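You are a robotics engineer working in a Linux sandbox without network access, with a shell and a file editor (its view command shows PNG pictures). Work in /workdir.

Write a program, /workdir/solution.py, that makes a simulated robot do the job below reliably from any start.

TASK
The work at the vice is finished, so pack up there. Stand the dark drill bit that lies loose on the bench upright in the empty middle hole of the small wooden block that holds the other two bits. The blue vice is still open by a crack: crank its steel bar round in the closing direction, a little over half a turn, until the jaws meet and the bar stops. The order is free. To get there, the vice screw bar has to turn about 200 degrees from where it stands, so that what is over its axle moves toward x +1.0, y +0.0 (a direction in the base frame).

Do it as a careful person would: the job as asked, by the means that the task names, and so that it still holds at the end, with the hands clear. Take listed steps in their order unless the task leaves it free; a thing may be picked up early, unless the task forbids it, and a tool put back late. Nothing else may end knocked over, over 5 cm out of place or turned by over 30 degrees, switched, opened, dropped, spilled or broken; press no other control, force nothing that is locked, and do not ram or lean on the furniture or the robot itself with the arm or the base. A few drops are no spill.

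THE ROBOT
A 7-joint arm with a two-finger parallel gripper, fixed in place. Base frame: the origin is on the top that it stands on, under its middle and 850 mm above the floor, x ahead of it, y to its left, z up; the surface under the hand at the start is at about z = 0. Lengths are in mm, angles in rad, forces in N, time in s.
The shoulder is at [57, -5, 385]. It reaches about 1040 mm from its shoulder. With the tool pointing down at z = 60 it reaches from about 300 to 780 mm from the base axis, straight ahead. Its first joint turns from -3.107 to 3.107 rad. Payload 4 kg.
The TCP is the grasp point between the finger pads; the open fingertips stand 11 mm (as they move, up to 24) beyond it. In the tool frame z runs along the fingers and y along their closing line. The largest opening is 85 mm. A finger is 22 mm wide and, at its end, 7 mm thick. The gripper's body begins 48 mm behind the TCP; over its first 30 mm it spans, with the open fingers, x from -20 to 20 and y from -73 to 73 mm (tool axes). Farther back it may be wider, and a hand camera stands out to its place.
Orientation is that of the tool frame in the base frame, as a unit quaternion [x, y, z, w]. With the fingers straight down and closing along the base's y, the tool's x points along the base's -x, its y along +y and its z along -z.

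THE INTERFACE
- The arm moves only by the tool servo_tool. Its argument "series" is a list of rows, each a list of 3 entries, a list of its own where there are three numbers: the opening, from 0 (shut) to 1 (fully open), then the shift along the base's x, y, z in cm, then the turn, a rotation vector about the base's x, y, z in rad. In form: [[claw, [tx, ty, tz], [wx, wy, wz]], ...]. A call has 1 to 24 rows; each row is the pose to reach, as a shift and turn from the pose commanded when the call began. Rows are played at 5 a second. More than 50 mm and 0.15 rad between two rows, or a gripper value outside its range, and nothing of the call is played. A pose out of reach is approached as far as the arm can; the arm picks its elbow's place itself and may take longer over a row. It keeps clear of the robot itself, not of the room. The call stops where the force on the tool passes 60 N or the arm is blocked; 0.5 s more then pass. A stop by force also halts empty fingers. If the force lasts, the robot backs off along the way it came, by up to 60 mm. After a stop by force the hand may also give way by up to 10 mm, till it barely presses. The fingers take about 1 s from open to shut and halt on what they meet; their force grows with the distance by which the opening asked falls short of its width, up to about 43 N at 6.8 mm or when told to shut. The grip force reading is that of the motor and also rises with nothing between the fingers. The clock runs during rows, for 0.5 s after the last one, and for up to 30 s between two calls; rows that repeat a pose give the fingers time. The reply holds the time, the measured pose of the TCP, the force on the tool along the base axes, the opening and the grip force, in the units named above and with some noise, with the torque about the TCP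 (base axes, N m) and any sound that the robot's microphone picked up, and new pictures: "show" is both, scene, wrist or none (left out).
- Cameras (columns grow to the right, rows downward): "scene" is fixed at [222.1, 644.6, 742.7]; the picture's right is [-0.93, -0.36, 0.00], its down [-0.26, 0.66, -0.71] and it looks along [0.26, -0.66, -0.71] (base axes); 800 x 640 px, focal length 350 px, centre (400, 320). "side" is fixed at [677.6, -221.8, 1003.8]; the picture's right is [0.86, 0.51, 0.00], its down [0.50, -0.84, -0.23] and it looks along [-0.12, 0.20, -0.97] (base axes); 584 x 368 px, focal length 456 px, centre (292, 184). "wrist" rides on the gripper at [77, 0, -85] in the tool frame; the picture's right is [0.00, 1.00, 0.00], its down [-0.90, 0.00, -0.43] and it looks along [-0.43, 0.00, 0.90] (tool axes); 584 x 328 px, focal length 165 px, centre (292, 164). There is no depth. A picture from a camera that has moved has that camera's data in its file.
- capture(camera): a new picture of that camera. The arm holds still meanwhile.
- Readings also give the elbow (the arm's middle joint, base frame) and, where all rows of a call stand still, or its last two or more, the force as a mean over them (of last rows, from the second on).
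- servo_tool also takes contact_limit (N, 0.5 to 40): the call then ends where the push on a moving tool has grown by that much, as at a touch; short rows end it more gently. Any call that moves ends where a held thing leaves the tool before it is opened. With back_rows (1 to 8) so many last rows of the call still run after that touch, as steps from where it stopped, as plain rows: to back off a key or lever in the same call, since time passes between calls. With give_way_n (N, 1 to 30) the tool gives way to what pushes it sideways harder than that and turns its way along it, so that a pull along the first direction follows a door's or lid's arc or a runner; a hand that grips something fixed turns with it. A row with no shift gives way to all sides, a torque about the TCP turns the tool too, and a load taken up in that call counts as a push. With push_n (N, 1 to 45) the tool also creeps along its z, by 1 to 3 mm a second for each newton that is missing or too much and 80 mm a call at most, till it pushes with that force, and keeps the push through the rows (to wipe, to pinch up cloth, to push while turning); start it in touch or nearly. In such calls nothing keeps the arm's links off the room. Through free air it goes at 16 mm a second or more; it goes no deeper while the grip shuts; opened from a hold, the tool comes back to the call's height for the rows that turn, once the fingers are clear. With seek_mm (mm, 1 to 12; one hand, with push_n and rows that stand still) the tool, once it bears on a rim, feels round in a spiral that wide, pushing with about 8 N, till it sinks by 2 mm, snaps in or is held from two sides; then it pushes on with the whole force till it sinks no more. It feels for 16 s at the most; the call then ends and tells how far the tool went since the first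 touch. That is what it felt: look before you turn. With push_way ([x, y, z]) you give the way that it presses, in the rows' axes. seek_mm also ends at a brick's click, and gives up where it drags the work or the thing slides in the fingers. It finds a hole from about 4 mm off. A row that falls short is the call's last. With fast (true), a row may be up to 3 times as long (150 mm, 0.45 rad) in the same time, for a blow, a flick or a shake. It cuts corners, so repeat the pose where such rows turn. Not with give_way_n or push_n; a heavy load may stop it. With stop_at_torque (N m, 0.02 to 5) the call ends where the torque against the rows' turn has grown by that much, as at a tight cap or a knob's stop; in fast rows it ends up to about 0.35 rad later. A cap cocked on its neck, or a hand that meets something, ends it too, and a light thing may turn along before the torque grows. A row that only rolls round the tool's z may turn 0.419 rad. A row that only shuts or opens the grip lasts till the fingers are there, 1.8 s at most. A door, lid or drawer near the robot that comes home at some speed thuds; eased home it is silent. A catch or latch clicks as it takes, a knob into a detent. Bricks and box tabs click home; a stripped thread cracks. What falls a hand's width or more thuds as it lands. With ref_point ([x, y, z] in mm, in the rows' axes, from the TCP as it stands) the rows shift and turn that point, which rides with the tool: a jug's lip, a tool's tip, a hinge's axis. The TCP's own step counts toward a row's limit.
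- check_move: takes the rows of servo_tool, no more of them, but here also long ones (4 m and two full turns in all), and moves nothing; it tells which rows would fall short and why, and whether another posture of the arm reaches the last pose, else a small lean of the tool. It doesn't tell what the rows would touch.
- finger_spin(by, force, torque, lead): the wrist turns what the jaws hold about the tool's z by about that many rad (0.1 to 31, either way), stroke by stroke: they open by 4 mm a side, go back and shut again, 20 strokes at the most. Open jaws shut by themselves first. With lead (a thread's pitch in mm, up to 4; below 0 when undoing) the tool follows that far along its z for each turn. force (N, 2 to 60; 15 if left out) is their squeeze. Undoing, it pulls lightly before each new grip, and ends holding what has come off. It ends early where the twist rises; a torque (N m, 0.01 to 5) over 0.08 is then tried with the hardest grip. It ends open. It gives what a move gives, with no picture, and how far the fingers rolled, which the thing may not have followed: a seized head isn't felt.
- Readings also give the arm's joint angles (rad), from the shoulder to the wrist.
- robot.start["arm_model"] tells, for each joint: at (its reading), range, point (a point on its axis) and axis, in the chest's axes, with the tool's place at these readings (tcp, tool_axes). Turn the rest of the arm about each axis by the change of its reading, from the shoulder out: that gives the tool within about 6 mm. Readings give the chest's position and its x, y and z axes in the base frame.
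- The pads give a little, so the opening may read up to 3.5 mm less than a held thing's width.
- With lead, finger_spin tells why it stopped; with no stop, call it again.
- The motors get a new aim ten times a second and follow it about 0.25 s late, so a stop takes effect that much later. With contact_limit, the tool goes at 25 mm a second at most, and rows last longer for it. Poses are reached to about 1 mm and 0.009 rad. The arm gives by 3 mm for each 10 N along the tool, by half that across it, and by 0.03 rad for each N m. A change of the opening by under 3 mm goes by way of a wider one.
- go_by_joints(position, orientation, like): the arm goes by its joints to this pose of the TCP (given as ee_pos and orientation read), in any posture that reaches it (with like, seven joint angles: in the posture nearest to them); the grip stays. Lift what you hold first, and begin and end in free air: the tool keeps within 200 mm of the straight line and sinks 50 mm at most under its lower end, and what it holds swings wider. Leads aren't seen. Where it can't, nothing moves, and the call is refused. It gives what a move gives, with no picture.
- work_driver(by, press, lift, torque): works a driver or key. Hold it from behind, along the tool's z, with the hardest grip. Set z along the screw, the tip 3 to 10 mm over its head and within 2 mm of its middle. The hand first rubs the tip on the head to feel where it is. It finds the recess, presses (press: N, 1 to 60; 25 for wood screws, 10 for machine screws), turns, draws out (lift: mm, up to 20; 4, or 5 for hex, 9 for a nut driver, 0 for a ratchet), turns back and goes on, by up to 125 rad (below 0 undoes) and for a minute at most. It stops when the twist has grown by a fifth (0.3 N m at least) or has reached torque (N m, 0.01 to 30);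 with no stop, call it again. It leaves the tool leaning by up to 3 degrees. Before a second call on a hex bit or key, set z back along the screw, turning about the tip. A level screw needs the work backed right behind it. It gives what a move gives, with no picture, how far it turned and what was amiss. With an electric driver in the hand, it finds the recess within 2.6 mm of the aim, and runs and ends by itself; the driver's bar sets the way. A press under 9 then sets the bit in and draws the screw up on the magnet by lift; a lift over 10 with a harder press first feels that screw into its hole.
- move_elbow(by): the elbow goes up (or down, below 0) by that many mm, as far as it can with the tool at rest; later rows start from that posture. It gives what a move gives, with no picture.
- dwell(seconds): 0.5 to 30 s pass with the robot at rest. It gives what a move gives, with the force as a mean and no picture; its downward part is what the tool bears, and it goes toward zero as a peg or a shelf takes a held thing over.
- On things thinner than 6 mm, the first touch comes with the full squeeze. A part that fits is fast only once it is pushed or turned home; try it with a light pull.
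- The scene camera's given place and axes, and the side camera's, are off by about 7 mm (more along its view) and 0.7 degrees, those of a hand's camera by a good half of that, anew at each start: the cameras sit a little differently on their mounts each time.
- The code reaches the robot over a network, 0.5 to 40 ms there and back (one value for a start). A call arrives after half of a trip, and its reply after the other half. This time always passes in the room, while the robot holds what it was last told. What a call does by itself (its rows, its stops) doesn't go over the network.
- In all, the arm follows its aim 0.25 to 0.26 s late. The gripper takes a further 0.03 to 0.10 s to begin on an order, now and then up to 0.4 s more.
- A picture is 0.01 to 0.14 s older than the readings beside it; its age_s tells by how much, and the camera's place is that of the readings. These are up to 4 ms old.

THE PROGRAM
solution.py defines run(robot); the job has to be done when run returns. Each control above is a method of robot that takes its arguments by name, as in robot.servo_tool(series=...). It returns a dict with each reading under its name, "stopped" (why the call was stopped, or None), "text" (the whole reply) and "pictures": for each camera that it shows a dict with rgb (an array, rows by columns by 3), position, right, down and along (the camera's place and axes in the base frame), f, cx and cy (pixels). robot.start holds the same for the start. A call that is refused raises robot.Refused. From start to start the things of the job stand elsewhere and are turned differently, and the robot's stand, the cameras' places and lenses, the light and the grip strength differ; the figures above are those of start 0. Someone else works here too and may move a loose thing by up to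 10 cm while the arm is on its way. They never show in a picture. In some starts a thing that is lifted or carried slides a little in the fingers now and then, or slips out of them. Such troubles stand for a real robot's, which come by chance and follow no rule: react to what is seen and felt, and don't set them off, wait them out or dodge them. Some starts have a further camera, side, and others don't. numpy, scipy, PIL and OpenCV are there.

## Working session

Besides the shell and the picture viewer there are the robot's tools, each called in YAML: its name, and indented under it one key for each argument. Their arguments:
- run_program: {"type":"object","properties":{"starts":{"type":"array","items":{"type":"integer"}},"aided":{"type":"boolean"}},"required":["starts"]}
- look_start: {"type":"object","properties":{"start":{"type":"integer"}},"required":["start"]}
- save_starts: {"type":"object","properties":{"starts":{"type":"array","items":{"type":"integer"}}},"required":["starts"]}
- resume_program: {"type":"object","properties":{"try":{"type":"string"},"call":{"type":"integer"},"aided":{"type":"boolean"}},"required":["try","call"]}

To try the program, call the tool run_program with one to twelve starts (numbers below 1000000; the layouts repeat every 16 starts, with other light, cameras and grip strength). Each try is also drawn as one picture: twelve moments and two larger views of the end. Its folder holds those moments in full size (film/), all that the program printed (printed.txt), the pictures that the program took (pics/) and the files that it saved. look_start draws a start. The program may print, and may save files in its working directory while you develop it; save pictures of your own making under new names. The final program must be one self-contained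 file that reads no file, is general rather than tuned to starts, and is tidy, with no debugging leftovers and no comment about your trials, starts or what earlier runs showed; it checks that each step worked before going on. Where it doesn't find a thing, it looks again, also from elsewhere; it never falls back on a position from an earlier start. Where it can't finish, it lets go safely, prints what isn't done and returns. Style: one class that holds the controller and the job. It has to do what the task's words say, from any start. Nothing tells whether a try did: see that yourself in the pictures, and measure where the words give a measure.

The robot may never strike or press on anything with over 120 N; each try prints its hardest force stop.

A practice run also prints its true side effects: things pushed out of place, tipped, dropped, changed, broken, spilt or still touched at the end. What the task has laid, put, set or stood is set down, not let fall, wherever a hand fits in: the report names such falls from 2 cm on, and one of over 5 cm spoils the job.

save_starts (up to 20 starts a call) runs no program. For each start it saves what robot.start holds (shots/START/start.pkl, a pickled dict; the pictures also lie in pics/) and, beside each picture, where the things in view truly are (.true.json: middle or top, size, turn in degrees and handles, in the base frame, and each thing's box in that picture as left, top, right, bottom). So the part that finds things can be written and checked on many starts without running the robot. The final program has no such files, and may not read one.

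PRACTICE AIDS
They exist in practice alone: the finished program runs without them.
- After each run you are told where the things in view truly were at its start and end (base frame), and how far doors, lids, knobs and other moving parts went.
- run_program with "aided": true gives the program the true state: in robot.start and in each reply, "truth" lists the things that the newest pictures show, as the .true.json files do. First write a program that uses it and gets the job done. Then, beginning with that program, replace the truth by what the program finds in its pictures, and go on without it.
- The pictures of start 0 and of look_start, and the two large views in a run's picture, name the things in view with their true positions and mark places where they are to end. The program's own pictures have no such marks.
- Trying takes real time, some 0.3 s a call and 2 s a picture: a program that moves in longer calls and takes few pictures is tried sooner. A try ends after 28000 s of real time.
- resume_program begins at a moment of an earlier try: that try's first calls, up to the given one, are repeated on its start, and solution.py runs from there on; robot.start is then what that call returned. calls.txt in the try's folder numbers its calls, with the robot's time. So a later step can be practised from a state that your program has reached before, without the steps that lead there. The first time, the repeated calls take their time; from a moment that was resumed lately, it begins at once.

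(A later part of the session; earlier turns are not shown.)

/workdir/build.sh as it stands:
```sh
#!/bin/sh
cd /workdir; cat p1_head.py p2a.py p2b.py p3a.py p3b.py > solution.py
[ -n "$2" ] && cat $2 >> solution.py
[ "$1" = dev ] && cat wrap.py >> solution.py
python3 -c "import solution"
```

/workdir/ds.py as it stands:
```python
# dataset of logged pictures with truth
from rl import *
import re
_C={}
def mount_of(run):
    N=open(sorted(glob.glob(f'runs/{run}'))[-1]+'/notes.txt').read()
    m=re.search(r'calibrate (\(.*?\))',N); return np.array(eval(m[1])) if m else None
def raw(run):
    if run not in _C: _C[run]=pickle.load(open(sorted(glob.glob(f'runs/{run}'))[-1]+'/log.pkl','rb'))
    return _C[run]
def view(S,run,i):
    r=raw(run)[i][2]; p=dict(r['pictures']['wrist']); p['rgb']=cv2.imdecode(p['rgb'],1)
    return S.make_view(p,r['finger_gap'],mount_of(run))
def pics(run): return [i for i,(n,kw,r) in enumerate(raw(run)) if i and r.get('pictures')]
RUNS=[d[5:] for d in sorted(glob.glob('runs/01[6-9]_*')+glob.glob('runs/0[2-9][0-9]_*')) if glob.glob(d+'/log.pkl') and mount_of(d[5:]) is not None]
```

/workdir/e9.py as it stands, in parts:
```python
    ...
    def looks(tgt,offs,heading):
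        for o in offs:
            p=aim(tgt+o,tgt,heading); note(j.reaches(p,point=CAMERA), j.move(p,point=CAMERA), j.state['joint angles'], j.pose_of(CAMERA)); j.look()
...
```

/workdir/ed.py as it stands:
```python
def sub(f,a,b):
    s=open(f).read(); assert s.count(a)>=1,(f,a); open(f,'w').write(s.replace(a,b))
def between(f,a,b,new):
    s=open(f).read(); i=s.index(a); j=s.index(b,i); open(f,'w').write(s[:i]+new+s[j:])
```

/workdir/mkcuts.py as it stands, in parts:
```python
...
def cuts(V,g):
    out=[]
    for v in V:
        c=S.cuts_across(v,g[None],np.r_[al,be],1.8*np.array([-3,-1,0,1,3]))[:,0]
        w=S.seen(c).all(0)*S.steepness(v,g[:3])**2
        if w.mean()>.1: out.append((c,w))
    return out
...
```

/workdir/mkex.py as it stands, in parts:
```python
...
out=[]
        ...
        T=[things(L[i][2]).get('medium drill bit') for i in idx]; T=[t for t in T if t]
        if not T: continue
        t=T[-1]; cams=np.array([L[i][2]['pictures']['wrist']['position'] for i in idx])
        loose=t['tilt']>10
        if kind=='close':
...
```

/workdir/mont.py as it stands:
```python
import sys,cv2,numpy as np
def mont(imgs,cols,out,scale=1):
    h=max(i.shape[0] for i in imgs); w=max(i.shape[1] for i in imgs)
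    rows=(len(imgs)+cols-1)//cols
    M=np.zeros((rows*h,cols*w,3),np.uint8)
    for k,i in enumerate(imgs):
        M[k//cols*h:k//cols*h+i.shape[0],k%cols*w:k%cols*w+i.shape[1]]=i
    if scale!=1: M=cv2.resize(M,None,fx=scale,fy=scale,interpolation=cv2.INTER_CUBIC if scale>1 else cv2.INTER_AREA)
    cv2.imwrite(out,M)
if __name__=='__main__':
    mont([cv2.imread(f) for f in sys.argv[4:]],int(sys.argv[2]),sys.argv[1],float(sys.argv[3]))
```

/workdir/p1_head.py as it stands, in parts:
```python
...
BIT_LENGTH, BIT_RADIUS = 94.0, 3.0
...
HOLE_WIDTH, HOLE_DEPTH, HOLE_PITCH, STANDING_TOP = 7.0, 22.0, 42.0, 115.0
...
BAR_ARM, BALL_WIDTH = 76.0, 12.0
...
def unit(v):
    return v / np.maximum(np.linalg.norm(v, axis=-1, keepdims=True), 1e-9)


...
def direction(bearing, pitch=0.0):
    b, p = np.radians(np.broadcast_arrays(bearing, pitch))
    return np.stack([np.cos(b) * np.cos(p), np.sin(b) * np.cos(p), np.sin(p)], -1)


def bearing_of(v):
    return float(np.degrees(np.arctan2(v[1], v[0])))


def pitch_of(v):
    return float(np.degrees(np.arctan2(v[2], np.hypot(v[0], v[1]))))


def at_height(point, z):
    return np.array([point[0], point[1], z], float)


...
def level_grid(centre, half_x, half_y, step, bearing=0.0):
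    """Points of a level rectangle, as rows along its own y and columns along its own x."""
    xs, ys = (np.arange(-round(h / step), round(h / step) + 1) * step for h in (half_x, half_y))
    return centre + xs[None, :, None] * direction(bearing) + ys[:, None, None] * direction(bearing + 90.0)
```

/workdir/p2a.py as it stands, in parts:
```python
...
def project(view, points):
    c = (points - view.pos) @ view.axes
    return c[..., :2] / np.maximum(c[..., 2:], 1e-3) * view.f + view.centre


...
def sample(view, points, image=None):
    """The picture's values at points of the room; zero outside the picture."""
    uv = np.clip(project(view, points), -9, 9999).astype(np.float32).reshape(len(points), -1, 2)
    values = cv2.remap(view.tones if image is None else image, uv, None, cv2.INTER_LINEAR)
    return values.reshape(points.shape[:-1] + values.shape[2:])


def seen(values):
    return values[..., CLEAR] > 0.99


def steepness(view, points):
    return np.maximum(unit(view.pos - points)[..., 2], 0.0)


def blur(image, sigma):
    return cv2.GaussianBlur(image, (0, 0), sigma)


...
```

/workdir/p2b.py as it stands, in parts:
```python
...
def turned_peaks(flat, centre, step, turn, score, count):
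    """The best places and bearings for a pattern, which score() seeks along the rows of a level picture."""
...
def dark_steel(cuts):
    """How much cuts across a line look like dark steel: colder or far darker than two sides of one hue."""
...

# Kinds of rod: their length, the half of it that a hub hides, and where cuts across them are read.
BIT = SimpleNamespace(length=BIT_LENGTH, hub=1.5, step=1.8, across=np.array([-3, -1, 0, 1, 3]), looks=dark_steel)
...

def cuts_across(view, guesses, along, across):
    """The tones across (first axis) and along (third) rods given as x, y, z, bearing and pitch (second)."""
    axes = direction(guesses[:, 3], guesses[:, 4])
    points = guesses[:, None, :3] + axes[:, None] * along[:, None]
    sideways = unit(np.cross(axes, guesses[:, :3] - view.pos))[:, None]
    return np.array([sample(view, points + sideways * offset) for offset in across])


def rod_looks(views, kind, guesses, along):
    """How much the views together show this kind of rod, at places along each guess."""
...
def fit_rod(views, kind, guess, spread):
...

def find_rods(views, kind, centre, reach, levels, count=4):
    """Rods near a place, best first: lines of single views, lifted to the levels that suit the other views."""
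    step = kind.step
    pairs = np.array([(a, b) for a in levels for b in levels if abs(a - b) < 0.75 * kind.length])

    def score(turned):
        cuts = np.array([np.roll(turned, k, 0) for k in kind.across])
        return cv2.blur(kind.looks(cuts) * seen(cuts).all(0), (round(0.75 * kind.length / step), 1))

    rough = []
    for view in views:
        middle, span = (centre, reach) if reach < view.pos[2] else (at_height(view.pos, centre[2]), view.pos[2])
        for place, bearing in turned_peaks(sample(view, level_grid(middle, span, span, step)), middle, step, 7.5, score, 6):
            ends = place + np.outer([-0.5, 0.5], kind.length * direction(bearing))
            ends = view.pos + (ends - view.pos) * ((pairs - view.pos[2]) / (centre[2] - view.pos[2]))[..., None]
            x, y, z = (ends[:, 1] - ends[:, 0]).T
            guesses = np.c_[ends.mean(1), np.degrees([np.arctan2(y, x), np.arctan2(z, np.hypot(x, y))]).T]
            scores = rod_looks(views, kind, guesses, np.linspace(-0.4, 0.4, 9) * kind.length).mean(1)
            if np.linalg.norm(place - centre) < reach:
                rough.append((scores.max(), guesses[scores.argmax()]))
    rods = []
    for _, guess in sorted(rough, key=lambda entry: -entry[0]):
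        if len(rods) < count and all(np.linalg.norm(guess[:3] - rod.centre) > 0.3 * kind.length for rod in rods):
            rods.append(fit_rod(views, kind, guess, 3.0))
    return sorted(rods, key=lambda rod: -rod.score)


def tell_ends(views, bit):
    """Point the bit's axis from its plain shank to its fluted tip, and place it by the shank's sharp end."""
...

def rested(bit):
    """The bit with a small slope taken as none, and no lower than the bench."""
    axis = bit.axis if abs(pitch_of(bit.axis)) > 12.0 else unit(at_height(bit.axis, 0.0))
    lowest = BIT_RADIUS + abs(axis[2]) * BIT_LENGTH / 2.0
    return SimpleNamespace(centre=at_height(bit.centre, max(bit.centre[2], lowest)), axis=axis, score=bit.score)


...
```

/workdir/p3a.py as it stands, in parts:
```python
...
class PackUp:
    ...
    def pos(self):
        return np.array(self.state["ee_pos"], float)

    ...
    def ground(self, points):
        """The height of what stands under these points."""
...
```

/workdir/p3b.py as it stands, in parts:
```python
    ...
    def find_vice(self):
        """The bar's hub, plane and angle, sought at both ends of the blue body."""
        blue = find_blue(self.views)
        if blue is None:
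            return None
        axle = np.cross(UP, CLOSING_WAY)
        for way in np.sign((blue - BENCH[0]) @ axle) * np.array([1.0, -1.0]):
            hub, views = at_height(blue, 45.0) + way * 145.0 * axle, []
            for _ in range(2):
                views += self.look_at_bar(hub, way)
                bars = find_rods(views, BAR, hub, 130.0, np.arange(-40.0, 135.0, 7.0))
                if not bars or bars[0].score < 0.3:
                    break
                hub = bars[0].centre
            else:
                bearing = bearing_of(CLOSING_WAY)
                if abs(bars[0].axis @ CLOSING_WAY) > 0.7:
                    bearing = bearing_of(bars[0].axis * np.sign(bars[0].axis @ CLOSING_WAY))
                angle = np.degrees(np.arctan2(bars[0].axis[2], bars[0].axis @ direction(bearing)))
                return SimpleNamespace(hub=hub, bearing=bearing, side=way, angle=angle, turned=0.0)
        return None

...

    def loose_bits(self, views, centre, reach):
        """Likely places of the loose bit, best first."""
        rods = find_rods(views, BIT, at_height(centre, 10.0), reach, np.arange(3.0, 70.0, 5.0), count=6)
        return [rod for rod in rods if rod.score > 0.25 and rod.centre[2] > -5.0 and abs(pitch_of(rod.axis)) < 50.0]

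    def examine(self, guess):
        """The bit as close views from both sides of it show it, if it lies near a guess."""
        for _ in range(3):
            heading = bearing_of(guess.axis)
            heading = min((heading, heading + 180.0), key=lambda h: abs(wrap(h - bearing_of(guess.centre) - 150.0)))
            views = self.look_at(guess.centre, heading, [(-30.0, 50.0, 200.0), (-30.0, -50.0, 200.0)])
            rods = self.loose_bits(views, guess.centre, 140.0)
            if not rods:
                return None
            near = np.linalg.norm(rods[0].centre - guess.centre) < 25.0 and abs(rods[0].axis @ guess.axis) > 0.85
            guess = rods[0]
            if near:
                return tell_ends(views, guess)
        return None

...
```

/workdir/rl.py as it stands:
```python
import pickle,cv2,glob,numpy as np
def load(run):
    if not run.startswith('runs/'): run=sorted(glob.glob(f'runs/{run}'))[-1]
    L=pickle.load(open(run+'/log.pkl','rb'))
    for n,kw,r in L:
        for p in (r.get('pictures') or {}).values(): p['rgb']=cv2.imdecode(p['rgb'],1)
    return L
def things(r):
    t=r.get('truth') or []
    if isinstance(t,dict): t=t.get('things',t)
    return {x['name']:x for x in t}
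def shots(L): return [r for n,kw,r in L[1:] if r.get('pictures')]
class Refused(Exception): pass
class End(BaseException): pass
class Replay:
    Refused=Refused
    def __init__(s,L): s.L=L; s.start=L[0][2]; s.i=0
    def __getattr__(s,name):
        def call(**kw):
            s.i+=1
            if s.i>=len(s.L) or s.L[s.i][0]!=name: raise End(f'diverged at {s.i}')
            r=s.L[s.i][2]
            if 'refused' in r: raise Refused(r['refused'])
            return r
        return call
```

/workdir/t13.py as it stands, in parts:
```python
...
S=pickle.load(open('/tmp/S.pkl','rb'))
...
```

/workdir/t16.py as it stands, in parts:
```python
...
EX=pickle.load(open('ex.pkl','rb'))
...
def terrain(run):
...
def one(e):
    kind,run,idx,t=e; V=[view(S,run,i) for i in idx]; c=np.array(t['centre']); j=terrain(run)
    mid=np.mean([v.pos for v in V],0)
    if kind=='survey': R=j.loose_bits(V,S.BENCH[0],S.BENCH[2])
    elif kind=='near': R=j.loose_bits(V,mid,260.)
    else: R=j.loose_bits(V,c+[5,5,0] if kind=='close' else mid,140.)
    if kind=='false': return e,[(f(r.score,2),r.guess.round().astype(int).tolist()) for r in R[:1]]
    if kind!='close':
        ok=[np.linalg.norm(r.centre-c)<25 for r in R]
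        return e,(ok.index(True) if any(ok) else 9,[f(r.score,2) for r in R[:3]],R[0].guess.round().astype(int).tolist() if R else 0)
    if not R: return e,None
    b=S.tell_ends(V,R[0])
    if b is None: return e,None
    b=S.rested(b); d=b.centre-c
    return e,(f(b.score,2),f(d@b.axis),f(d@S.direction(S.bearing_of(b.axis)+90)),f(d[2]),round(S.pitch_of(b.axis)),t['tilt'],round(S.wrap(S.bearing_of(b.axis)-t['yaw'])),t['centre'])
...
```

```bash
cd /workdir && cat > t18.py <<'E'
import pickle,glob,numpy as np,sys
from scipy import optimize
np.set_printoptions(suppress=True,precision=2,linewidth=200)
WARM, GREY, YELLOW, HUE, RED, BUSY, CLEAR = range(7)
R=sum([pickle.load(open(f,'rb')) for f in sorted(glob.glob('/tmp/cuts*.pkl'))],[])
R=[r for r in R if r[5]]
C=np.array([c for r in R for c,w in r[5]]).transpose(1,0,2,3).astype(np.float32); W=np.array([w for r in R for c,w in r[5]])
own=np.array([i for i,r in enumerate(R) for _ in r[5]]); y=np.array([r[3] for r in R]); close=np.array([r[0] in('close','false') for r in R])
import scipy.sparse as sp
M=sp.csr_matrix((np.ones(len(own)),(own,np.arange(len(own)))))
def rod(l):
    l=M@(l*W)/(M@W+.5)
    return l[:,:30].mean(1)-.6*np.maximum(l[:,30:34].mean(1),l[:,34:].mean(1)).clip(0),l
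core=(C[1]+C[2]+C[3])/3; lo=np.minimum(C[0],C[4]); hi=np.maximum(C[0],C[4]); dip=.85*lo+.15*hi-core; dif=hi-lo
def report(s,name=''):
    for m,n in((close,'close'),(~close,'far')):
        p=np.sort(s[m&(y==1)]); q=np.sort(s[m&(y==0)])[::-1]
        print(name,n,'pos',p[[0,1,2,4,9,len(p)//2]],'neg',q[[0,1,2,4,9,30]])
def old():
    glare=np.maximum(core[...,GREY]-hi[...,GREY],0); unlike=np.maximum(dif[...,HUE]-.06,0)
    cold=(dip[...,WARM]-.4*dip[...,GREY].clip(0))/.25
    return np.tanh(np.maximum(cold,2*dip[...,GREY]-1.2).clip(-.2))*np.exp(-5*glare-10*unlike)
def loss(s,l=None):
    t=0
    for m,w in((close,1),(~close,.5)):
        p=s[m&(y==1)]; q=s[m&(y==0)]
        t+=w*np.log(np.exp(-(p[:,None]-q[None])/.06).mean())*.06
    return t
if __name__=='__main__':
    report(rod(old())[0],'old'); print(loss(rod(old())[0]))
    def f1(p):
        glare=np.maximum(core[...,GREY]-hi[...,GREY],0)
        a=p[0]*10*dip[...,RED]+p[1]*4*dip[...,WARM]+p[2]*dip[...,GREY]+p[8]*np.abs(dip[...,GREY])+p[9]
        b=p[3]*dip[...,GREY]-p[4]
        return np.tanh(np.maximum(a,b).clip(-.2))*np.exp(-abs(p[5])*glare-abs(p[6])*10*np.maximum(dif[...,HUE]-.06,0)-abs(p[7])*dif[...,RED]*3-abs(p[10])*dif[...,GREY]-abs(p[11])*np.maximum(core[...,GREY]-4.2,0))
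    r=optimize.minimize(lambda p:loss(rod(f1(p))[0]),[.6,.5,0,2,1.2,1,.5,.3,0,0,.1,.3],method='Powell',options=dict(maxfev=2500,xtol=.02,ftol=.005))
    print(r.x,r.fun); s=rod(f1(r.x))[0]; report(s)
    for i in np.argsort(-s*(y==0))[:10]: print(R[i][:3],R[i][4].round(),s[i].round(2))
    for i in np.argsort(s+9*(y==0))[:8]: print(R[i][:3],R[i][4].round(),s[i].round(2))
E
time python3 t18.py
```

```text
old close pos [0.22 0.23 0.26 0.26 0.33 0.65] neg [0.44 0.43 0.42 0.41 0.4  0.37]
old far pos [0.27 0.27 0.3  0.31 0.34 0.46] neg [0.37 0.37 0.37 0.35 0.34 0.31]
-0.17803978848708918
[ 3.36  2.17  0.03  2.27  1.69 -0.    2.03 -0.   -0.78 -1.24 -0.    1.26] -0.6809146580019689
 close pos [0.5  0.52 0.53 0.55 0.58 0.69] neg [0.4  0.33 0.33 0.28 0.27 0.22]
 far pos [0.44 0.47 0.48 0.5  0.53 0.7 ] neg [0.33 0.32 0.32 0.31 0.3  0.24]
('false', '016_start3', 571) [ 500. -338.   43.   73.   21.] 0.4
('false', '018_start8', 976) [883.  93.  44. -16. -33.] 0.33
('false', '016_start3', 563) [ 507. -306.   45.   88.   33.] 0.33
('survey', '018_start13', 21) [792.  -0.  25.   2. -34.] 0.33
('survey', '016_start3', 20) [791.  -0.  24.   2. -37.] 0.32
('survey', '017_start4', 21) [839.  -1.  21.   2. -34.] 0.32
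('survey', '018_start8', 320) [835. 137.  62.   1.   7.] 0.32
('survey', '018_start8', 941) [ 822. -351.    9.  161.    6.] 0.31
('survey', '018_start1', 20) [847.   0.  25.   2. -26.] 0.3
('survey', '017_start11', 21) [847.   0.  26.   2. -22.] 0.3
('near', '017_start7', 130) [601. -28.   3. 271.   0.] 0.44
('survey', '016_start3', 20) [601. -28.   3. 270.   0.] 0.47
('survey', '016_start6', 21) [602. -28.   3. 270.   0.] 0.48
('survey', '018_start6', 21) [602. -28.   3. 270.  -0.] 0.5
('survey', '016_start7', 20) [602. -28.   2. 270.   0.] 0.5
('survey', '017_start7', 20) [602. -28.   3. 270.   0.] 0.5
('close', '016_start0', 200) [652. -40.   3.  95.  -0.] 0.5
('survey', '018_start15', 20) [652. -28.   3. 270.  -0.] 0.51
real	0m3.465s
user	0m2.839s
sys	0m0.209s
```

```bash
cd /workdir && cat > t19.py <<'E'
from t18 import *
glare=np.maximum(core[...,GREY]-hi[...,GREY],0)
def f(p,use):
    p=p*use
    a=p[0]*10*dip[...,RED]+p[1]*dip[...,WARM]-p[2]*np.abs(dip[...,GREY])-p[3]
    b=p[4]*dip[...,GREY]-p[5]
    return np.tanh(np.maximum(a,b).clip(-.2))*np.exp(-p[6]*10*np.maximum(dif[...,HUE]-.06,0)-p[7]*np.maximum(core[...,GREY]-4.2,0)-p[8]*glare)
for use in ([1,1,1,1,1,1,1,1,0],[1,1,0,1,1,1,1,1,0],[1,1,0,1,1,1,1,0,0],[1,1,0,1,1,1,1,0,1],[1,1,0,1,0,0,1,1,0]):
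    use=np.array(use)
    r=optimize.minimize(lambda p:loss(rod(f(p,use))[0]),[3,8,.5,1.2,2.2,1.7,2,1,.5],method='Powell',options=dict(maxfev=2500,xtol=.02,ftol=.003))
    print(r.x*use,r.fun); report(rod(f(r.x,use))[0])
for p in ([3,7,0,1.4,2,1.4,1.5,1,0],[2,5,0,.8,2,1.2,1.5,1,0],[2,5,0,.8,2,1.2,1.5,0,0]):
    s=rod(f(np.array(p),1))[0]; print(p,loss(s)); report(s)
E
python3 t19.py
```

```text
[3.5  8.75 0.53 1.35 2.34 1.71 2.37 1.19 0.  ] -0.6820456224167232
 close pos [0.48 0.53 0.54 0.55 0.59 0.69] neg [0.4  0.33 0.33 0.29 0.27 0.22]
 far pos [0.44 0.47 0.49 0.5  0.53 0.69] neg [0.33 0.32 0.32 0.31 0.3  0.25]
[3.2  8.16 0.   1.33 2.61 2.1  2.1  1.3  0.  ] -0.6811050837954604
 close pos [0.46 0.52 0.53 0.55 0.59 0.69] neg [0.4  0.34 0.33 0.28 0.27 0.21]
 far pos [0.44 0.47 0.48 0.5  0.53 0.7 ] neg [0.33 0.32 0.32 0.3  0.3  0.24]
[3.1  8.72 0.   1.26 3.58 2.46 1.99 0.   0.  ] -0.5300308380830423
 close pos [0.56 0.57 0.58 0.6  0.65 0.77] neg [0.51 0.43 0.4  0.38 0.37 0.32]
 far pos [0.5  0.52 0.53 0.53 0.55 0.8 ] neg [0.6  0.59 0.59 0.58 0.58 0.55]
[2.92 7.6  0.   1.34 5.36 2.88 2.19 0.   1.24] -0.6149544180807142
 close pos [0.48 0.49 0.51 0.52 0.59 0.75] neg [0.41 0.37 0.36 0.34 0.32 0.28]
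 far pos [0.43 0.46 0.47 0.49 0.52 0.73] neg [0.36 0.34 0.34 0.33 0.32 0.28]
[2.77 9.38 0.   1.31 0.   0.   1.37 1.28 0.  ] -0.6201200525564938
 close pos [0.45 0.45 0.52 0.54 0.58 0.69] neg [0.45 0.4  0.37 0.35 0.3  0.26]
 far pos [0.45 0.5  0.5  0.53 0.55 0.72] neg [0.35 0.35 0.35 0.34 0.32 0.26]
[3, 7, 0, 1.4, 2, 1.4, 1.5, 1, 0] -0.6683450295701562
 close pos [0.51 0.51 0.52 0.54 0.59 0.7 ] neg [0.38 0.33 0.31 0.28 0.27 0.22]
 far pos [0.43 0.45 0.47 0.48 0.51 0.69] neg [0.36 0.34 0.34 0.34 0.31 0.28]
[2, 5, 0, 0.8, 2, 1.2, 1.5, 1, 0] -0.6631066351165208
 close pos [0.51 0.52 0.54 0.55 0.59 0.69] neg [0.39 0.32 0.32 0.28 0.27 0.22]
 far pos [0.43 0.44 0.46 0.47 0.5  0.68] neg [0.36 0.35 0.34 0.33 0.31 0.28]
[2, 5, 0, 0.8, 2, 1.2, 1.5, 0, 0] -0.504870006870952
 close pos [0.52 0.54 0.54 0.59 0.61 0.76] neg [0.5  0.39 0.39 0.36 0.35 0.29]
 far pos [0.45 0.47 0.48 0.49 0.51 0.76] neg [0.59 0.59 0.59 0.59 0.58 0.55]
```

```bash
cd /workdir && python3 - <<'E'
from ed import *
between('p2b.py','def dark_steel','def bright_steel','''def dark_steel(cuts):
    """How much cuts across a line look like dark steel: colder or far darker than two sides of one hue."""
    core = (cuts[1] + cuts[2] + cuts[3]) / 3.0
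    dip = 0.7 * np.minimum(cuts[0], cuts[4]) + 0.15 * (cuts[0] + cuts[4]) - core
    cold, dark = 20.0 * dip[..., RED] + 5.0 * dip[..., WARM] - 0.8, 2.0 * dip[..., GREY] - 1.2
    bright = np.maximum(core[..., GREY] - 4.2, 0.0)
    unlike = np.maximum(np.abs(cuts[0] - cuts[4])[..., HUE] - 0.06, 0.0)
    return np.tanh(np.maximum(cold, dark).clip(-0.2)) * np.exp(-bright - 15.0 * unlike)


''')
E
./build.sh; time python3 t16.py close,false,near,survey
```

```text
016_start3 [298, 302] (0.77, 2.1, 2.2, 0.2, 0, 90, -90, [540.0, -51.0, 3.0])
018_start1 [192, 196] (0.74, 4.1, 1.1, 0.0, 0, 90, -90, [608.0, -247.0, 3.0])
018_start13 [489, 493] (0.73, 8.3, -0.1, -2.1, 0, 90, 91, [486.0, -102.0, 38.0])
018_start8 [141, 145] (0.73, 7.3, -0.0, 1.9, 21, 69, -87, [536.0, -235.0, 19.0])
018_start8 [586, 590] (0.75, -11.0, -0.0, 0.0, 0, 90, -92, [503.0, -222.0, 3.0])
018_start8 [1021, 1025] (0.62, 14.4, 0.6, 9.2, 49, 55, -78, [460.0, -196.0, 29.0])
018_start8 [1029, 1033] (0.53, 20.6, -0.1, 12.6, 41, 55, -77, [460.0, -196.0, 29.0])
close bad 7 / 100 scores [0.54 0.55 0.56 0.59 0.61 0.62 0.64 0.64 0.64 0.65 0.65 0.65] 0.72 mean [ 0.94  0.09 -0.7 ] sd [1.34 0.55 1.47] flipped? 12
false 84
  ((0.43, [812, 137, 72, 1, 4]), '018_start15', [300, 304])
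  ((0.34, [812, 103, 38, -13, -39]), '016_start6', [407, 411])
  ((0.33, [806, 107, 43, -10, -38]), '016_start6', [303, 307])
  ((0.33, [792, 139, 66, -6, 15]), '018_start8', [972, 976])
  ((0.33, [730, 96, 26, 1, 4]), '016_start6', [415, 419])
  ((0.33, [693, 97, 38, 12, 32]), '016_start6', [423, 427])
  ((0.32, [785, 101, 71, 3, 4]), '018_start8', [964, 968])
  ((0.32, [782, 90, 35, 0, 2]), '016_start3', [3393, 3397])
near 38 ranks [37  0  0  0  0  0  0  0  0  1]
  017_start7 130 [601.0, -28.0, 3.0] (9, [0.27], [735, -268, 3, 104, -2])
survey 20 ranks [20]
real	3m20.145s
user	5m13.142s
sys	0m46.172s
```

```bash
cd /workdir && cat > t20.py <<'E'
from t16 import *
from mont import mont
def job(e):
    kind,run,idx,t=e; V=[view(S,run,i) for i in idx]; c=np.array(t['centre']); j=terrain(run)
    R=j.loose_bits(V,c+[5,5,0],140.); return e,R[0]
if __name__=='__main__':
    if not glob.glob('/tmp/fits.pkl'):
        with Pool(2) as p: pickle.dump(p.map(job,[e for e in EX if e[0]=='close']),open('/tmp/fits.pkl','wb'))
    ims=[]; E=[]
    for k,(e,r) in enumerate(pickle.load(open('/tmp/fits.pkl','rb'))):
        kind,run,idx,t=e; V=[view(S,run,i) for i in idx]; b=S.tell_ends(V,r); c=np.array(t['centre'])
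        E.append(((r.centre-c)@b.axis,(b.centre-c)@b.axis))
        if max(np.abs(E[-1]))>3.5: print(k,run,idx,np.round(E[-1],1))
        g=np.r_[b.centre,S.bearing_of(b.axis),S.pitch_of(b.axis)]
        im=np.hstack([np.array([S.sample(v,b.centre+np.arange(62,-62,-.6)[:,None]*b.axis+S.unit(np.cross(b.axis,b.centre-v.pos))*o,v.rgb) for o in np.arange(-9,9,.6)]).transpose(1,0,2) for v in V])
        im=(255*(im/255)**.55).astype('uint8')[...,::-1].copy(); im[[25,181],:6]=im[[25,181],-6:]=(0,255,0); im[:,-1]=255
        cv2.putText(im,str(k),(2,12),0,.45,(255,255,255)); ims.append(im)
    E=np.array(E); print(np.median(E,0),np.median(np.abs(E-np.median(E,0)),0),E.std(0))
    mont(ims,25,'v/a.png')
E
python3 t20.py
```

```text
30 018_start1 [192, 196] [3.6 4.1]
41 018_start10 [364, 368] [-0.7  3.8]
50 018_start13 [45, 49] [-3.7 -0.2]
58 018_start13 [489, 493] [-0.3  8.2]
76 018_start6 [329, 333] [1.7 3.7]
80 018_start8 [141, 145] [-1.2  7.3]
84 018_start8 [335, 339] [-1.4  3.6]
89 018_start8 [586, 590] [ -2.5 -11. ]
94 018_start8 [833, 837] [-2.9 -3.9]
95 018_start8 [841, 845] [-2.1 -4.6]
98 018_start8 [1021, 1025] [ 2.6 11.1]
99 018_start8 [1029, 1033] [12.1 20.6]
[-0.42639664  1.52754193] [0.73468742 0.69078078] [1.72079377 2.99295655]
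```

View /workdir/v/a.png

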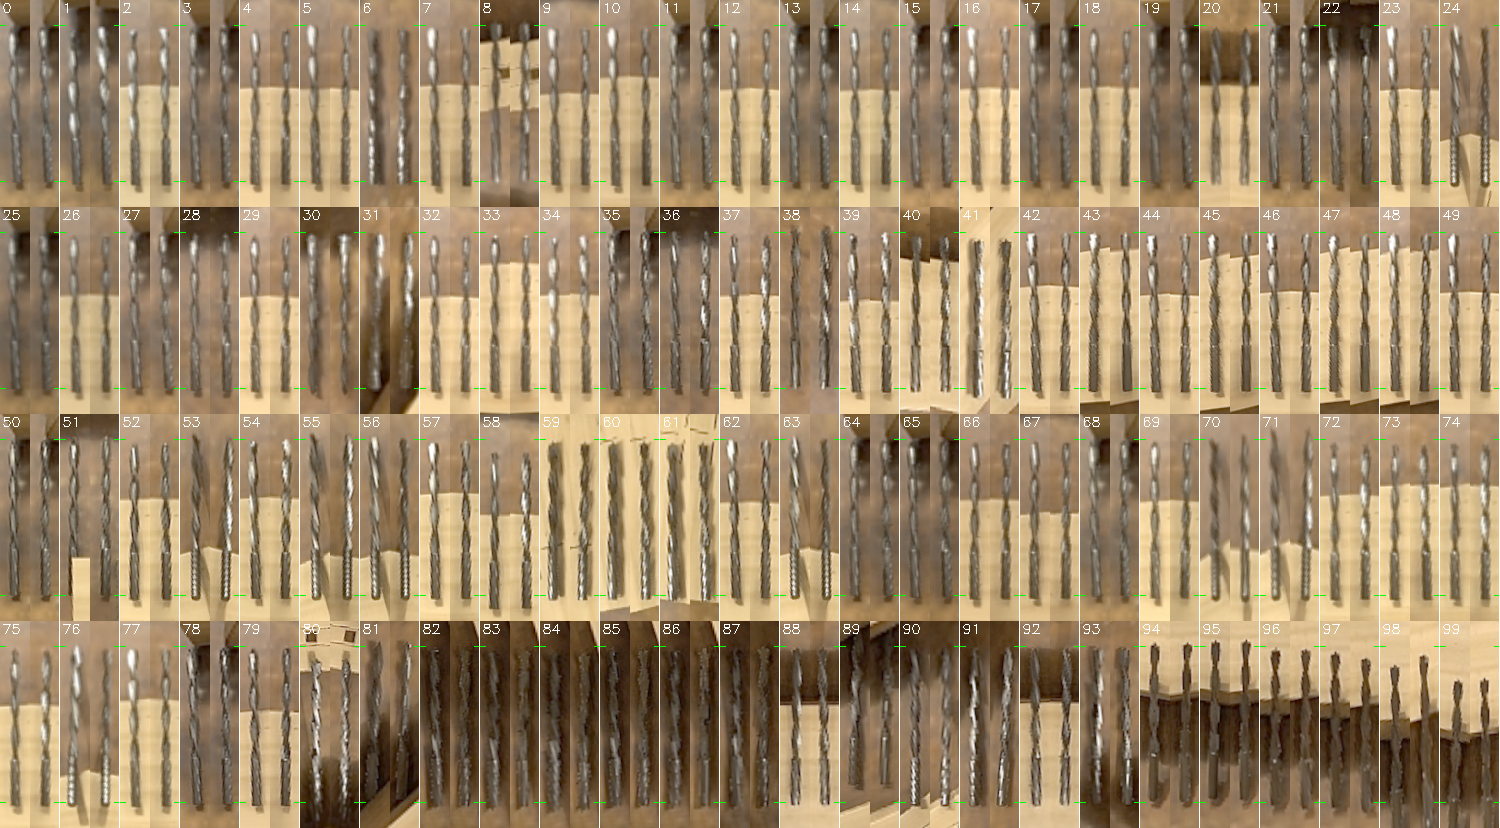

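```bash
cd /workdir && python3 - <<'E'
from ed import *
between('p2b.py','def find_rods','def rested','''def rods_in_sight(view, place, bearing, levels):
    """Guesses at these levels and at all slopes, each of which a view would show as this level line."""
    ray, level = place - view.pos, direction(bearing)
    middles = view.pos + np.outer((levels - view.pos[2]) / ray[2], ray)
    rising = unit(np.cross(np.cross(level, ray), level))
    axes = direction(np.arange(0.0, 180.0, 6.0))[:, :2] @ [level, rising]
    return np.array([[*middle, bearing_of(axis), pitch_of(axis)] for axis in axes for middle in middles])


def find_rods(views, kind, centre, reach, levels, count=4):
    """Rods near a place, best first: lines of single views, lifted to where the other views see them too."""
    def score(turned):
        cuts = np.array([np.roll(turned, k, 0) for k in kind.across])
        return cv2.blur(kind.looks(cuts) * seen(cuts).all(0), (round(0.75 * kind.length / kind.step), 1))

    rough = []
    for view in views:
        middle, span = (centre, reach) if reach < view.pos[2] else (at_height(view.pos, centre[2]), view.pos[2])
        flat = sample(view, level_grid(middle, span, span, kind.step))
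        for place, bearing in turned_peaks(flat, middle, kind.step, 7.5, score, 6):
            if np.linalg.norm(place - centre) < reach:
                guesses = rods_in_sight(view, place, bearing, levels)
                scores = rod_looks(views, kind, guesses, np.linspace(-0.4, 0.4, 9) * kind.length).mean(1)
                rough.append((scores.max(), guesses[scores.argmax()]))
    rods = []
    for _, guess in sorted(rough, key=lambda entry: -entry[0]):
        if len(rods) < count and all(np.linalg.norm(guess[:3] - rod.centre) > 0.3 * kind.length for rod in rods):
            rods.append(fit_rod(views, kind, guess, 3.0))
    return sorted(rods, key=lambda rod: -rod.score)


def tip_first(views, bit):
    """The bit with its axis from the plain shank to the fluted tip; an upright one stands on its shank."""
    along = np.arange(-60.0, 60.1, 0.5)
    ripple = np.zeros(len(along))
    for view in views:
        cuts = cuts_across(view, bit.guess[None], along, np.arange(-6.0, 6.1, 1.0))[:, 0]
        if seen(cuts).all():
            shades = ((cuts[0] + cuts[-1]) / 2.0 - cuts[3:-3])[..., GREY]
            waves = ndimage.gaussian_filter1d(shades, 3.0) - ndimage.gaussian_filter1d(shades, 12.0)
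            ripple += (waves ** 2).sum(0)
    behind, ahead = (ripple[np.abs(along - way * 27.0) < 9.0].mean() for way in (-1, 1))
    forward = bit.axis[2] > 0.0 if abs(pitch_of(bit.axis)) > 75.0 else ahead > behind
    return SimpleNamespace(centre=bit.centre, axis=bit.axis if forward else -bit.axis, score=bit.score)


''')
between('p3b.py','    def loose_bits','    def examine','''    def loose_bits(self, views, centre, reach):
        """Likely places of the loose bit, best first; the two that stand in the block are left out."""
        rods = find_rods(views, BIT, at_height(centre, 10.0), reach, np.arange(3.0, 100.0, 5.0), count=7)
        others = self.block.top + np.outer([-HOLE_PITCH, HOLE_PITCH], direction(self.block.bearing))
        return [rod for rod in rods if rod.score > 0.25 and rod.centre[2] > -5.0
                and (abs(pitch_of(rod.axis)) < 60.0 or np.linalg.norm((others - rod.centre)[:, :2], axis=1).min() > 12.0)]

''')
sub('p3b.py','tell_ends','tip_first'); sub('t16.py','tell_ends','tip_first')
sub('p3b.py','np.arange(-40.0, 135.0, 7.0)','np.arange(10.0, 91.0, 5.0)')
sub('mkex.py',"loose=t['tilt']>10","loose=t['tilt']>10 or t['centre'][2]!=55")
sub('t16.py',"    if kind=='false': return","    if kind=='false': R=[r for r in R if np.linalg.norm((r.centre-c)[:2])>12]\n    if kind=='false': return")
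E
./build.sh; python3 mkex.py; time python3 t16.py close,false,near,survey
```

```text
Counter({'close': 100, 'false': 82, 'near': 39, 'survey': 21})
016_start3 [298, 302] (0.77, 0.1, 2.2, 0.2, 0, 90, -90, [540.0, -51.0, 3.0])
018_start8 [849, 853] (0.59, 14.8, 0.0, 17.4, 67, 55, -86, [460.0, -196.0, 29.0])
018_start8 [915, 919] (0.69, 20.2, -4.6, 20.8, 85, 55, -112, [460.0, -196.0, 29.0])
018_start8 [1021, 1025] (0.55, 24.7, -2.7, 19.9, 74, 55, 123, [460.0, -196.0, 29.0])
018_start8 [1029, 1033] (0.53, 13.4, 0.0, 6.8, 39, 55, -76, [460.0, -196.0, 29.0])
close bad 5 / 100 scores [0.56 0.59 0.61 0.62 0.64 0.64 0.65 0.65 0.65 0.65 0.65 0.66] 0.73 mean [-0.68  0.05 -0.5 ] sd [1.16 0.56 1.43] flipped? 12
false 82
  ((0.59, [810, 104, 73, -43, -61]), '016_start3', [3393, 3397])
  ((0.59, [762, 106, 87, -44, -59]), '016_start6', [319, 323])
  ((0.53, [834, 88, 21, -40, -61]), '016_start3', [695, 699])
  ((0.52, [799, 108, 54, -38, -74]), '016_start3', [1494, 1498])
  ((0.5, [856, 114, 86, -25, -64]), '016_start3', [1510, 1514])
  ((0.47, [819, 94, 46, -34, -62]), '016_start3', [1502, 1506])
  ((0.46, [812, 116, 94, -22, -62]), '016_start6', [407, 411])
  ((0.46, [795, 114, 92, -30, -60]), '016_start6', [423, 427])
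near 39 ranks [37  0  0  1  0  0  0  0  0  1]
  017_start7 130 [601.0, -28.0, 3.0] (9, [0.31, 0.3, 0.26], [680, -191, 21, -7, -49])
  018_start15 239 [563.0, -208.0, 47.0] (3, [0.43, 0.43, 0.35], [772, -280, 25, -23, -48])
survey 21 ranks [20  0  0  0  0  0  0  0  0  1]
  018_start15 287 [563.0, -208.0, 47.0] (9, [0.36, 0.36, 0.35], [827, -353, 10, -20, -7])
real	3m9.137s
user	5m30.870s
sys	0m22.920s
```

```bash
cd /workdir && cat > t21.py <<'E'
from t16 import *
from mont import mont
ims=[]
for kind,run,idx,t in EX:
    if kind=='near' or (t['tilt']<10 and kind=='survey'):
        V=[view(S,run,i) for i in idx]; c=np.array(t['centre']); j=terrain(run)
        mid=np.mean([v.pos for v in V],0) if kind=='near' else c
        feet=S.level_grid(S.at_height(mid,0),90,90,1.5).reshape(-1,3); feet[:,2]=j.ground(feet).clip(0,45)
        others = j.block.top + np.outer([-42,42], S.direction(j.block.bearing))
        feet=feet[np.linalg.norm(feet[:,None,:2]-others[:,:2],axis=2).min(1)>12]
        G=np.c_[feet+[0,0,47],np.zeros(len(feet)),np.full(len(feet),90.)]
        s=S.rod_looks(V,S.BIT,G,np.linspace(-40,40,9)).mean(1)
        print(kind,run,idx[-1],t['centre'],t['tilt'],G[s.argmax(),:3].round(),s.max().round(2))
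        if t['tilt']<10 and kind=='near' or (run,idx[-1])==('017_start7',130):
            for v in V:
                x,y=S.project(v,c); ims.append(cv2.getRectSubPix(v.rgb.astype('uint8')[...,::-1],(120,100),(x,y)))
mont(ims,4,'v/a.png',3)
E
python3 t21.py | sort -k1,1 | awk '{print $NF, $0}' | sort -rn | head -12
```

```text
0.35 near 018_start15 239 [563.0, -208.0, 47.0] 0 [ 563. -205.   47.] 0.35
0.32 near 018_start8 785 [442.0, -235.0, 3.0] 90 [ 456. -249.   47.] 0.32
0.3 near 018_start8 263 [472.0, -212.0, 3.0] 90 [ 446. -220.   47.] 0.3
0.3 near 018_start13 388 [494.0, -75.0, 27.0] 123 [ 545. -181.   83.] 0.3
0.28 near 016_start3 293 [540.0, -51.0, 3.0] 90 [553. -57.  47.] 0.28
0.25 near 018_start8 476 [443.0, -219.0, 3.0] 90 [ 453. -213.   47.] 0.25
0.25 near 018_start8 38 [651.0, -28.0, 3.0] 90 [ 451. -301.   47.] 0.25
0.25 near 017_start4 723 [507.0, -79.0, 28.0] 124 [ 596. -181.   83.] 0.25
0.24 near 018_start13 599 [499.0, -143.0, 38.0] 90 [ 468. -151.   83.] 0.24
0.23 near 018_start8 416 [472.0, -212.0, 3.0] 90 [ 469. -212.   47.] 0.23
0.23 near 018_start8 136 [536.0, -235.0, 19.0] 69 [ 537. -257.   47.] 0.23
0.21 near 016_start0 191 [652.0, -40.0, 3.0] 90 [656. -70.  47.] 0.21
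```

View /workdir/v/a.png

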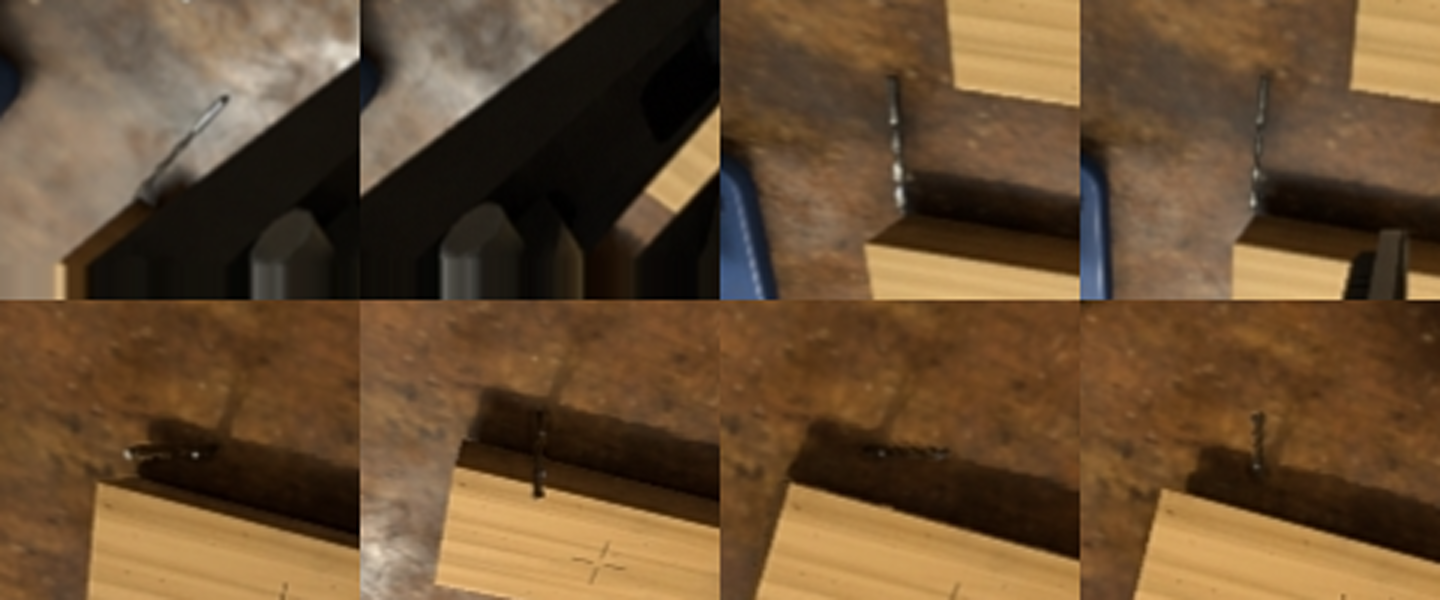

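```bash
cd /workdir && python3 - <<'E'
from ds import *
L=raw('018_start10')
for i in range(448,459):
    n,kw,r=L[i]; t=things(r).get('medium drill bit',{})
    print(i,n,len(kw.get('series',[])),r['ee_pos'],np.round(r['joint angles'],1),t.get('centre'),t.get('tilt'),(r.get('stopped') or '')[:60],'|',[l[:200] for l in r['text'].split('\n') if 'short' in l or 'reach' in l][:1])
print(L[0][2]['arm_model'])
E
```

```text
448 servo_tool 6 [571.9, -354.2, 232.6] [-0.2  1.3  0.5  0.4  0.1  1.8  1.1] [566.0, -358.0, 186.0] 1  | []
449 servo_tool 12 [569.0, -343.2, 231.8] [-0.3  1.4  0.5  0.2  0.1  2.   1. ] [563.0, -347.0, 185.0] 1  | ['out of reach, approached as far as the arm can: row 3 (row 3: joint 6 at its end (1 is at the shoulder); short by 10.0 mm and 0.122 rad)']
450 servo_tool 16 [565.2, -306.0, 206.4] [-0.3  1.2  0.4  0.6 -0.1  1.8  0.8] [569.0, -305.0, 160.0] 14  | []
451 servo_tool 16 [558.4, -268.0, 179.8] [-0.3  1.   0.4  1.  -0.2  1.4  0.5] [572.0, -269.0, 135.0] 27  | []
452 servo_tool 16 [553.1, -228.0, 154.1] [-0.2  0.9  0.4  1.4 -0.4  0.9  0.4] [576.0, -236.0, 114.0] 40  | []
453 servo_tool 16 [549.2, -187.1, 127.4] [-0.1  0.8  0.4  1.8 -0.5  0.5  0.1] [575.0, -207.0, 93.0] 53  | []
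454 servo_tool 16 [542.9, -145.9, 98.1] [ 0.2  0.9  0.5  2.  -0.7  0.1 -0.1] [567.0, -177.0, 72.0] 66  | []
455 servo_tool 16 [541.4, -103.4, 70.3] [ 0.8  1.2  0.9  2.  -1.   0.3 -0.6] [557.0, -145.0, 54.0] 79  | []
456 servo_tool 16 [539.4, -84.9, 60.3] [ 1.   1.5  1.2  1.8 -0.9  0.5 -0.9] [550.0, -129.0, 48.0] 85 stopped in row 9: the force on the tool changed by as much a | []
457 servo_tool 2 [540.5, -85.2, 60.1] [ 1.   1.5  1.2  1.8 -0.9  0.6 -1. ] [550.0, -128.0, 38.0] 90  | []
458 servo_tool 4 [539.3, -85.8, 199.5] [ 1.   1.2  1.4  1.9 -0.7  0.7 -0.9] [550.0, -128.0, 38.0] 90  | []
{'at': [-0.23684, 0.44838, 0.39898, 1.51966, -0.18099, 1.20986, -2.47749], 'range': [[-3.05433, 3.05433], [-2.19911, 2.19911], [-3.05433, 3.05433], [0.03491, 2.53073], [-3.05433, 3.05433], [-2.04204, 2.04204], [-3.05433, 3.05433]], 'point': [[60.0, 0.0, -128.3], [58.7, -5.2, 0.0], [145.9, -32.8, 189.6], [238.1, -49.0, 378.1], [395.2, -164.1, 303.5], [473.3, -225.1, 266.1], [473.4, -225.0, 98.7]], 'axis': [[0.0, 0.0, 1.0], [0.2346, 0.9721, 0.0], [-0.4213, 0.1017, -0.9012], [0.5565, 0.8136, -0.1684], [-0.7366, 0.5769, 0.3529], [0.6166, 0.7873, 0.0], [-0.0002, 0.0002, 1.0]], 'slides': [False, False, False, False, False, False, False], 'tcp': [473.5, -225.0, -43.4], 'tool_axes': [[-1.0, 0.0004, -0.0002], [0.0004, 1.0, -0.0002], [0.0002, -0.0002, -1.0]]}
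```

```bash
cd /workdir && python3 - <<'E'
from ed import *
sub('p2b.py','''    """Guesses at these levels and at all slopes, each of which a view would show as this level line."""''','''    """Guesses at these levels and at various slopes, each of which a view would show as this level line."""''')
sub('p2b.py','direction(np.arange(0.0, 180.0, 6.0))[:, :2]','direction(slopes)[:, :2]')
sub('p2b.py','def rods_in_sight(view, place, bearing, levels):','def rods_in_sight(view, place, bearing, levels, slopes):')
sub('p2b.py','rods_in_sight(view, place, bearing, levels)\n','rods_in_sight(view, place, bearing, kind.levels, kind.slopes)\n')
sub('p2b.py','def find_rods(views, kind, centre, reach, levels, count=4):','def find_rods(views, kind, centre, reach, count=4):')
between('p2b.py','# Kinds of rod','def cuts_across','''# Kinds of rod: length, the half of it that a hub hides, where cuts across it are read, and how it may lie.
BIT = SimpleNamespace(length=BIT_LENGTH, hub=1.5, step=1.8, across=np.array([-3, -1, 0, 1, 3]), looks=dark_steel,
                      levels=np.arange(3.0, 70.0, 5.0), slopes=np.arange(-48.0, 49.0, 6.0))
BAR = SimpleNamespace(length=2.0 * BAR_ARM + 18.0, hub=17.0, step=1.6, across=np.array([-5, -3, 0, 3, 5]),
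                      looks=bright_steel, levels=np.arange(20.0, 81.0, 5.0), slopes=np.arange(-64.0, 65.0, 4.0))


''')
between('p2b.py','def tip_first','    along = np.arange(-60.0','''def tip_first(views, bit):
    """The bit with its axis from the plain shank to the fluted tip."""
''')
sub('p2b.py','''    forward = bit.axis[2] > 0.0 if abs(pitch_of(bit.axis)) > 75.0 else ahead > behind
    return SimpleNamespace(centre=bit.centre, axis=bit.axis if forward else -bit.axis, score=bit.score)''','''    return SimpleNamespace(centre=bit.centre, axis=bit.axis if ahead > behind else -bit.axis, score=bit.score)''')
sub('p3b.py',', np.arange(10.0, 91.0, 5.0))',')')
between('p3b.py','    def loose_bits','    def examine','''    def loose_bits(self, views, centre, reach):
        """Likely places of a lying or leaning bit, best first."""
        rods = find_rods(views, BIT, at_height(centre, 10.0), reach, count=6)
        return [rod for rod in rods if rod.score > 0.25 and rod.centre[2] > -5.0 and abs(pitch_of(rod.axis)) < 56.0]

''')
sub('mkex.py',"if not T: continue","if not T or (run,idx[-1])==('017_start7',130): continue")
E
./build.sh; python3 mkex.py; cat > /tmp/v2.py <<'E'
def rod_looks(views, kind, guesses, along):
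    total, weights = 0.0, 0.5
    axes = direction(guesses[:, 3], guesses[:, 4])
    for view in views:
        cuts = cuts_across(view, guesses, along, kind.step * kind.across)
        broad = 1.0 - (unit(guesses[:, :3] - view.pos) * axes).sum(1) ** 2
        weight = seen(cuts).all(0) * (broad * steepness(view, guesses[:, :3]) ** 2)[:, None]
        total, weights = total + weight * kind.looks(cuts), weights + weight
    return total / weights
E
time python3 t16.py close,false; python3 t16.py close,false,near /tmp/v2.py
```

```text
Counter({'close': 100, 'false': 82, 'near': 38, 'survey': 21})
016_start3 [298, 302] (0.77, 0.1, 2.2, 0.2, 0, 90, -90, [540.0, -51.0, 3.0])
018_start8 [915, 919] (0.6, 9.6, 0.5, 9.0, 48, 55, -77, [460.0, -196.0, 29.0])
close bad 2 / 100 scores [0.53 0.56 0.59 0.6  0.61 0.62 0.63 0.64 0.64 0.65 0.65 0.65] 0.72 mean [-0.65  0.07 -0.49] sd [1.16 0.54 1.49] flipped? 12
false 82
  ((0.45, [801, 137, 71, 0, -5]), '018_start15', [300, 304])
  ((0.37, [838, 107, 59, -13, -55]), '016_start3', [3402, 3406])
  ((0.36, [790, -277, 7, 98, 32]), '018_start15', [261, 265])
  ((0.35, [798, 108, 60, -9, -31]), '016_start6', [407, 411])
  ((0.34, [878, 143, 62, -165, 47]), '018_start15', [292, 296])
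  ((0.34, [850, 112, 76, 162, 53]), '016_start3', [1510, 1514])
  ((0.33, [863, 102, 69, -11, -23]), '018_start8', [972, 976])
  ((0.33, [801, 108, 48, -9, -34]), '016_start6', [303, 307])
016_start3 [298, 302] (0.76, 0.1, 2.3, 0.2, 0, 90, -90, [540.0, -51.0, 3.0])
018_start8 [833, 837] (0.53, 6.4, 0.0, 3.9, 30, 55, -77, [460.0, -196.0, 29.0])
018_start8 [849, 853] (0.42, 14.1, -0.2, 0.1, -29, 55, -73, [460.0, -196.0, 29.0])
018_start8 [915, 919] (0.46, 9.7, 0.1, 2.1, 18, 55, -76, [460.0, -196.0, 29.0])
018_start8 [1021, 1025] (0.56, 0.8, 1.6, -5.6, 26, 55, -76, [460.0, -196.0, 29.0])
close bad 5 / 100 scores [0.49 0.54 0.55 0.57 0.59 0.59 0.61 0.63 0.63 0.64 0.65 0.65] 0.71 mean [-0.83  0.09 -0.77] sd [1.12 0.54 1.39] flipped? 12
false 82
  ((0.45, [801, 137, 70, 0, -5]), '018_start15', [300, 304])
  ((0.32, [782, 90, 34, 0, 1]), '016_start3', [3393, 3397])
  ((0.32, [728, 107, 70, 4, 7]), '016_start6', [423, 427])
  ((0.31, [785, 101, 71, 3, 4]), '018_start8', [964, 968])
  ((0.31, [722, 96, 27, 0, 0]), '016_start6', [415, 419])
  ((0.31, [382, 1, 18, 3, 4]), '016_start3', [640, 644])
  ((0.3, [800, 137, 74, -3, 5]), '018_start8', [972, 976])
  ((0.3, [785, -268, 4, 103, 4]), '018_start15', [261, 265])
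near 38 ranks [37  0  0  0  0  0  0  0  0  1]
  018_start15 239 [563.0, -208.0, 47.0] (9, [0.29], [782, -266, 7, 109, 7])
real	0m39.569s
user	1m12.926s
sys	0m3.909s
```

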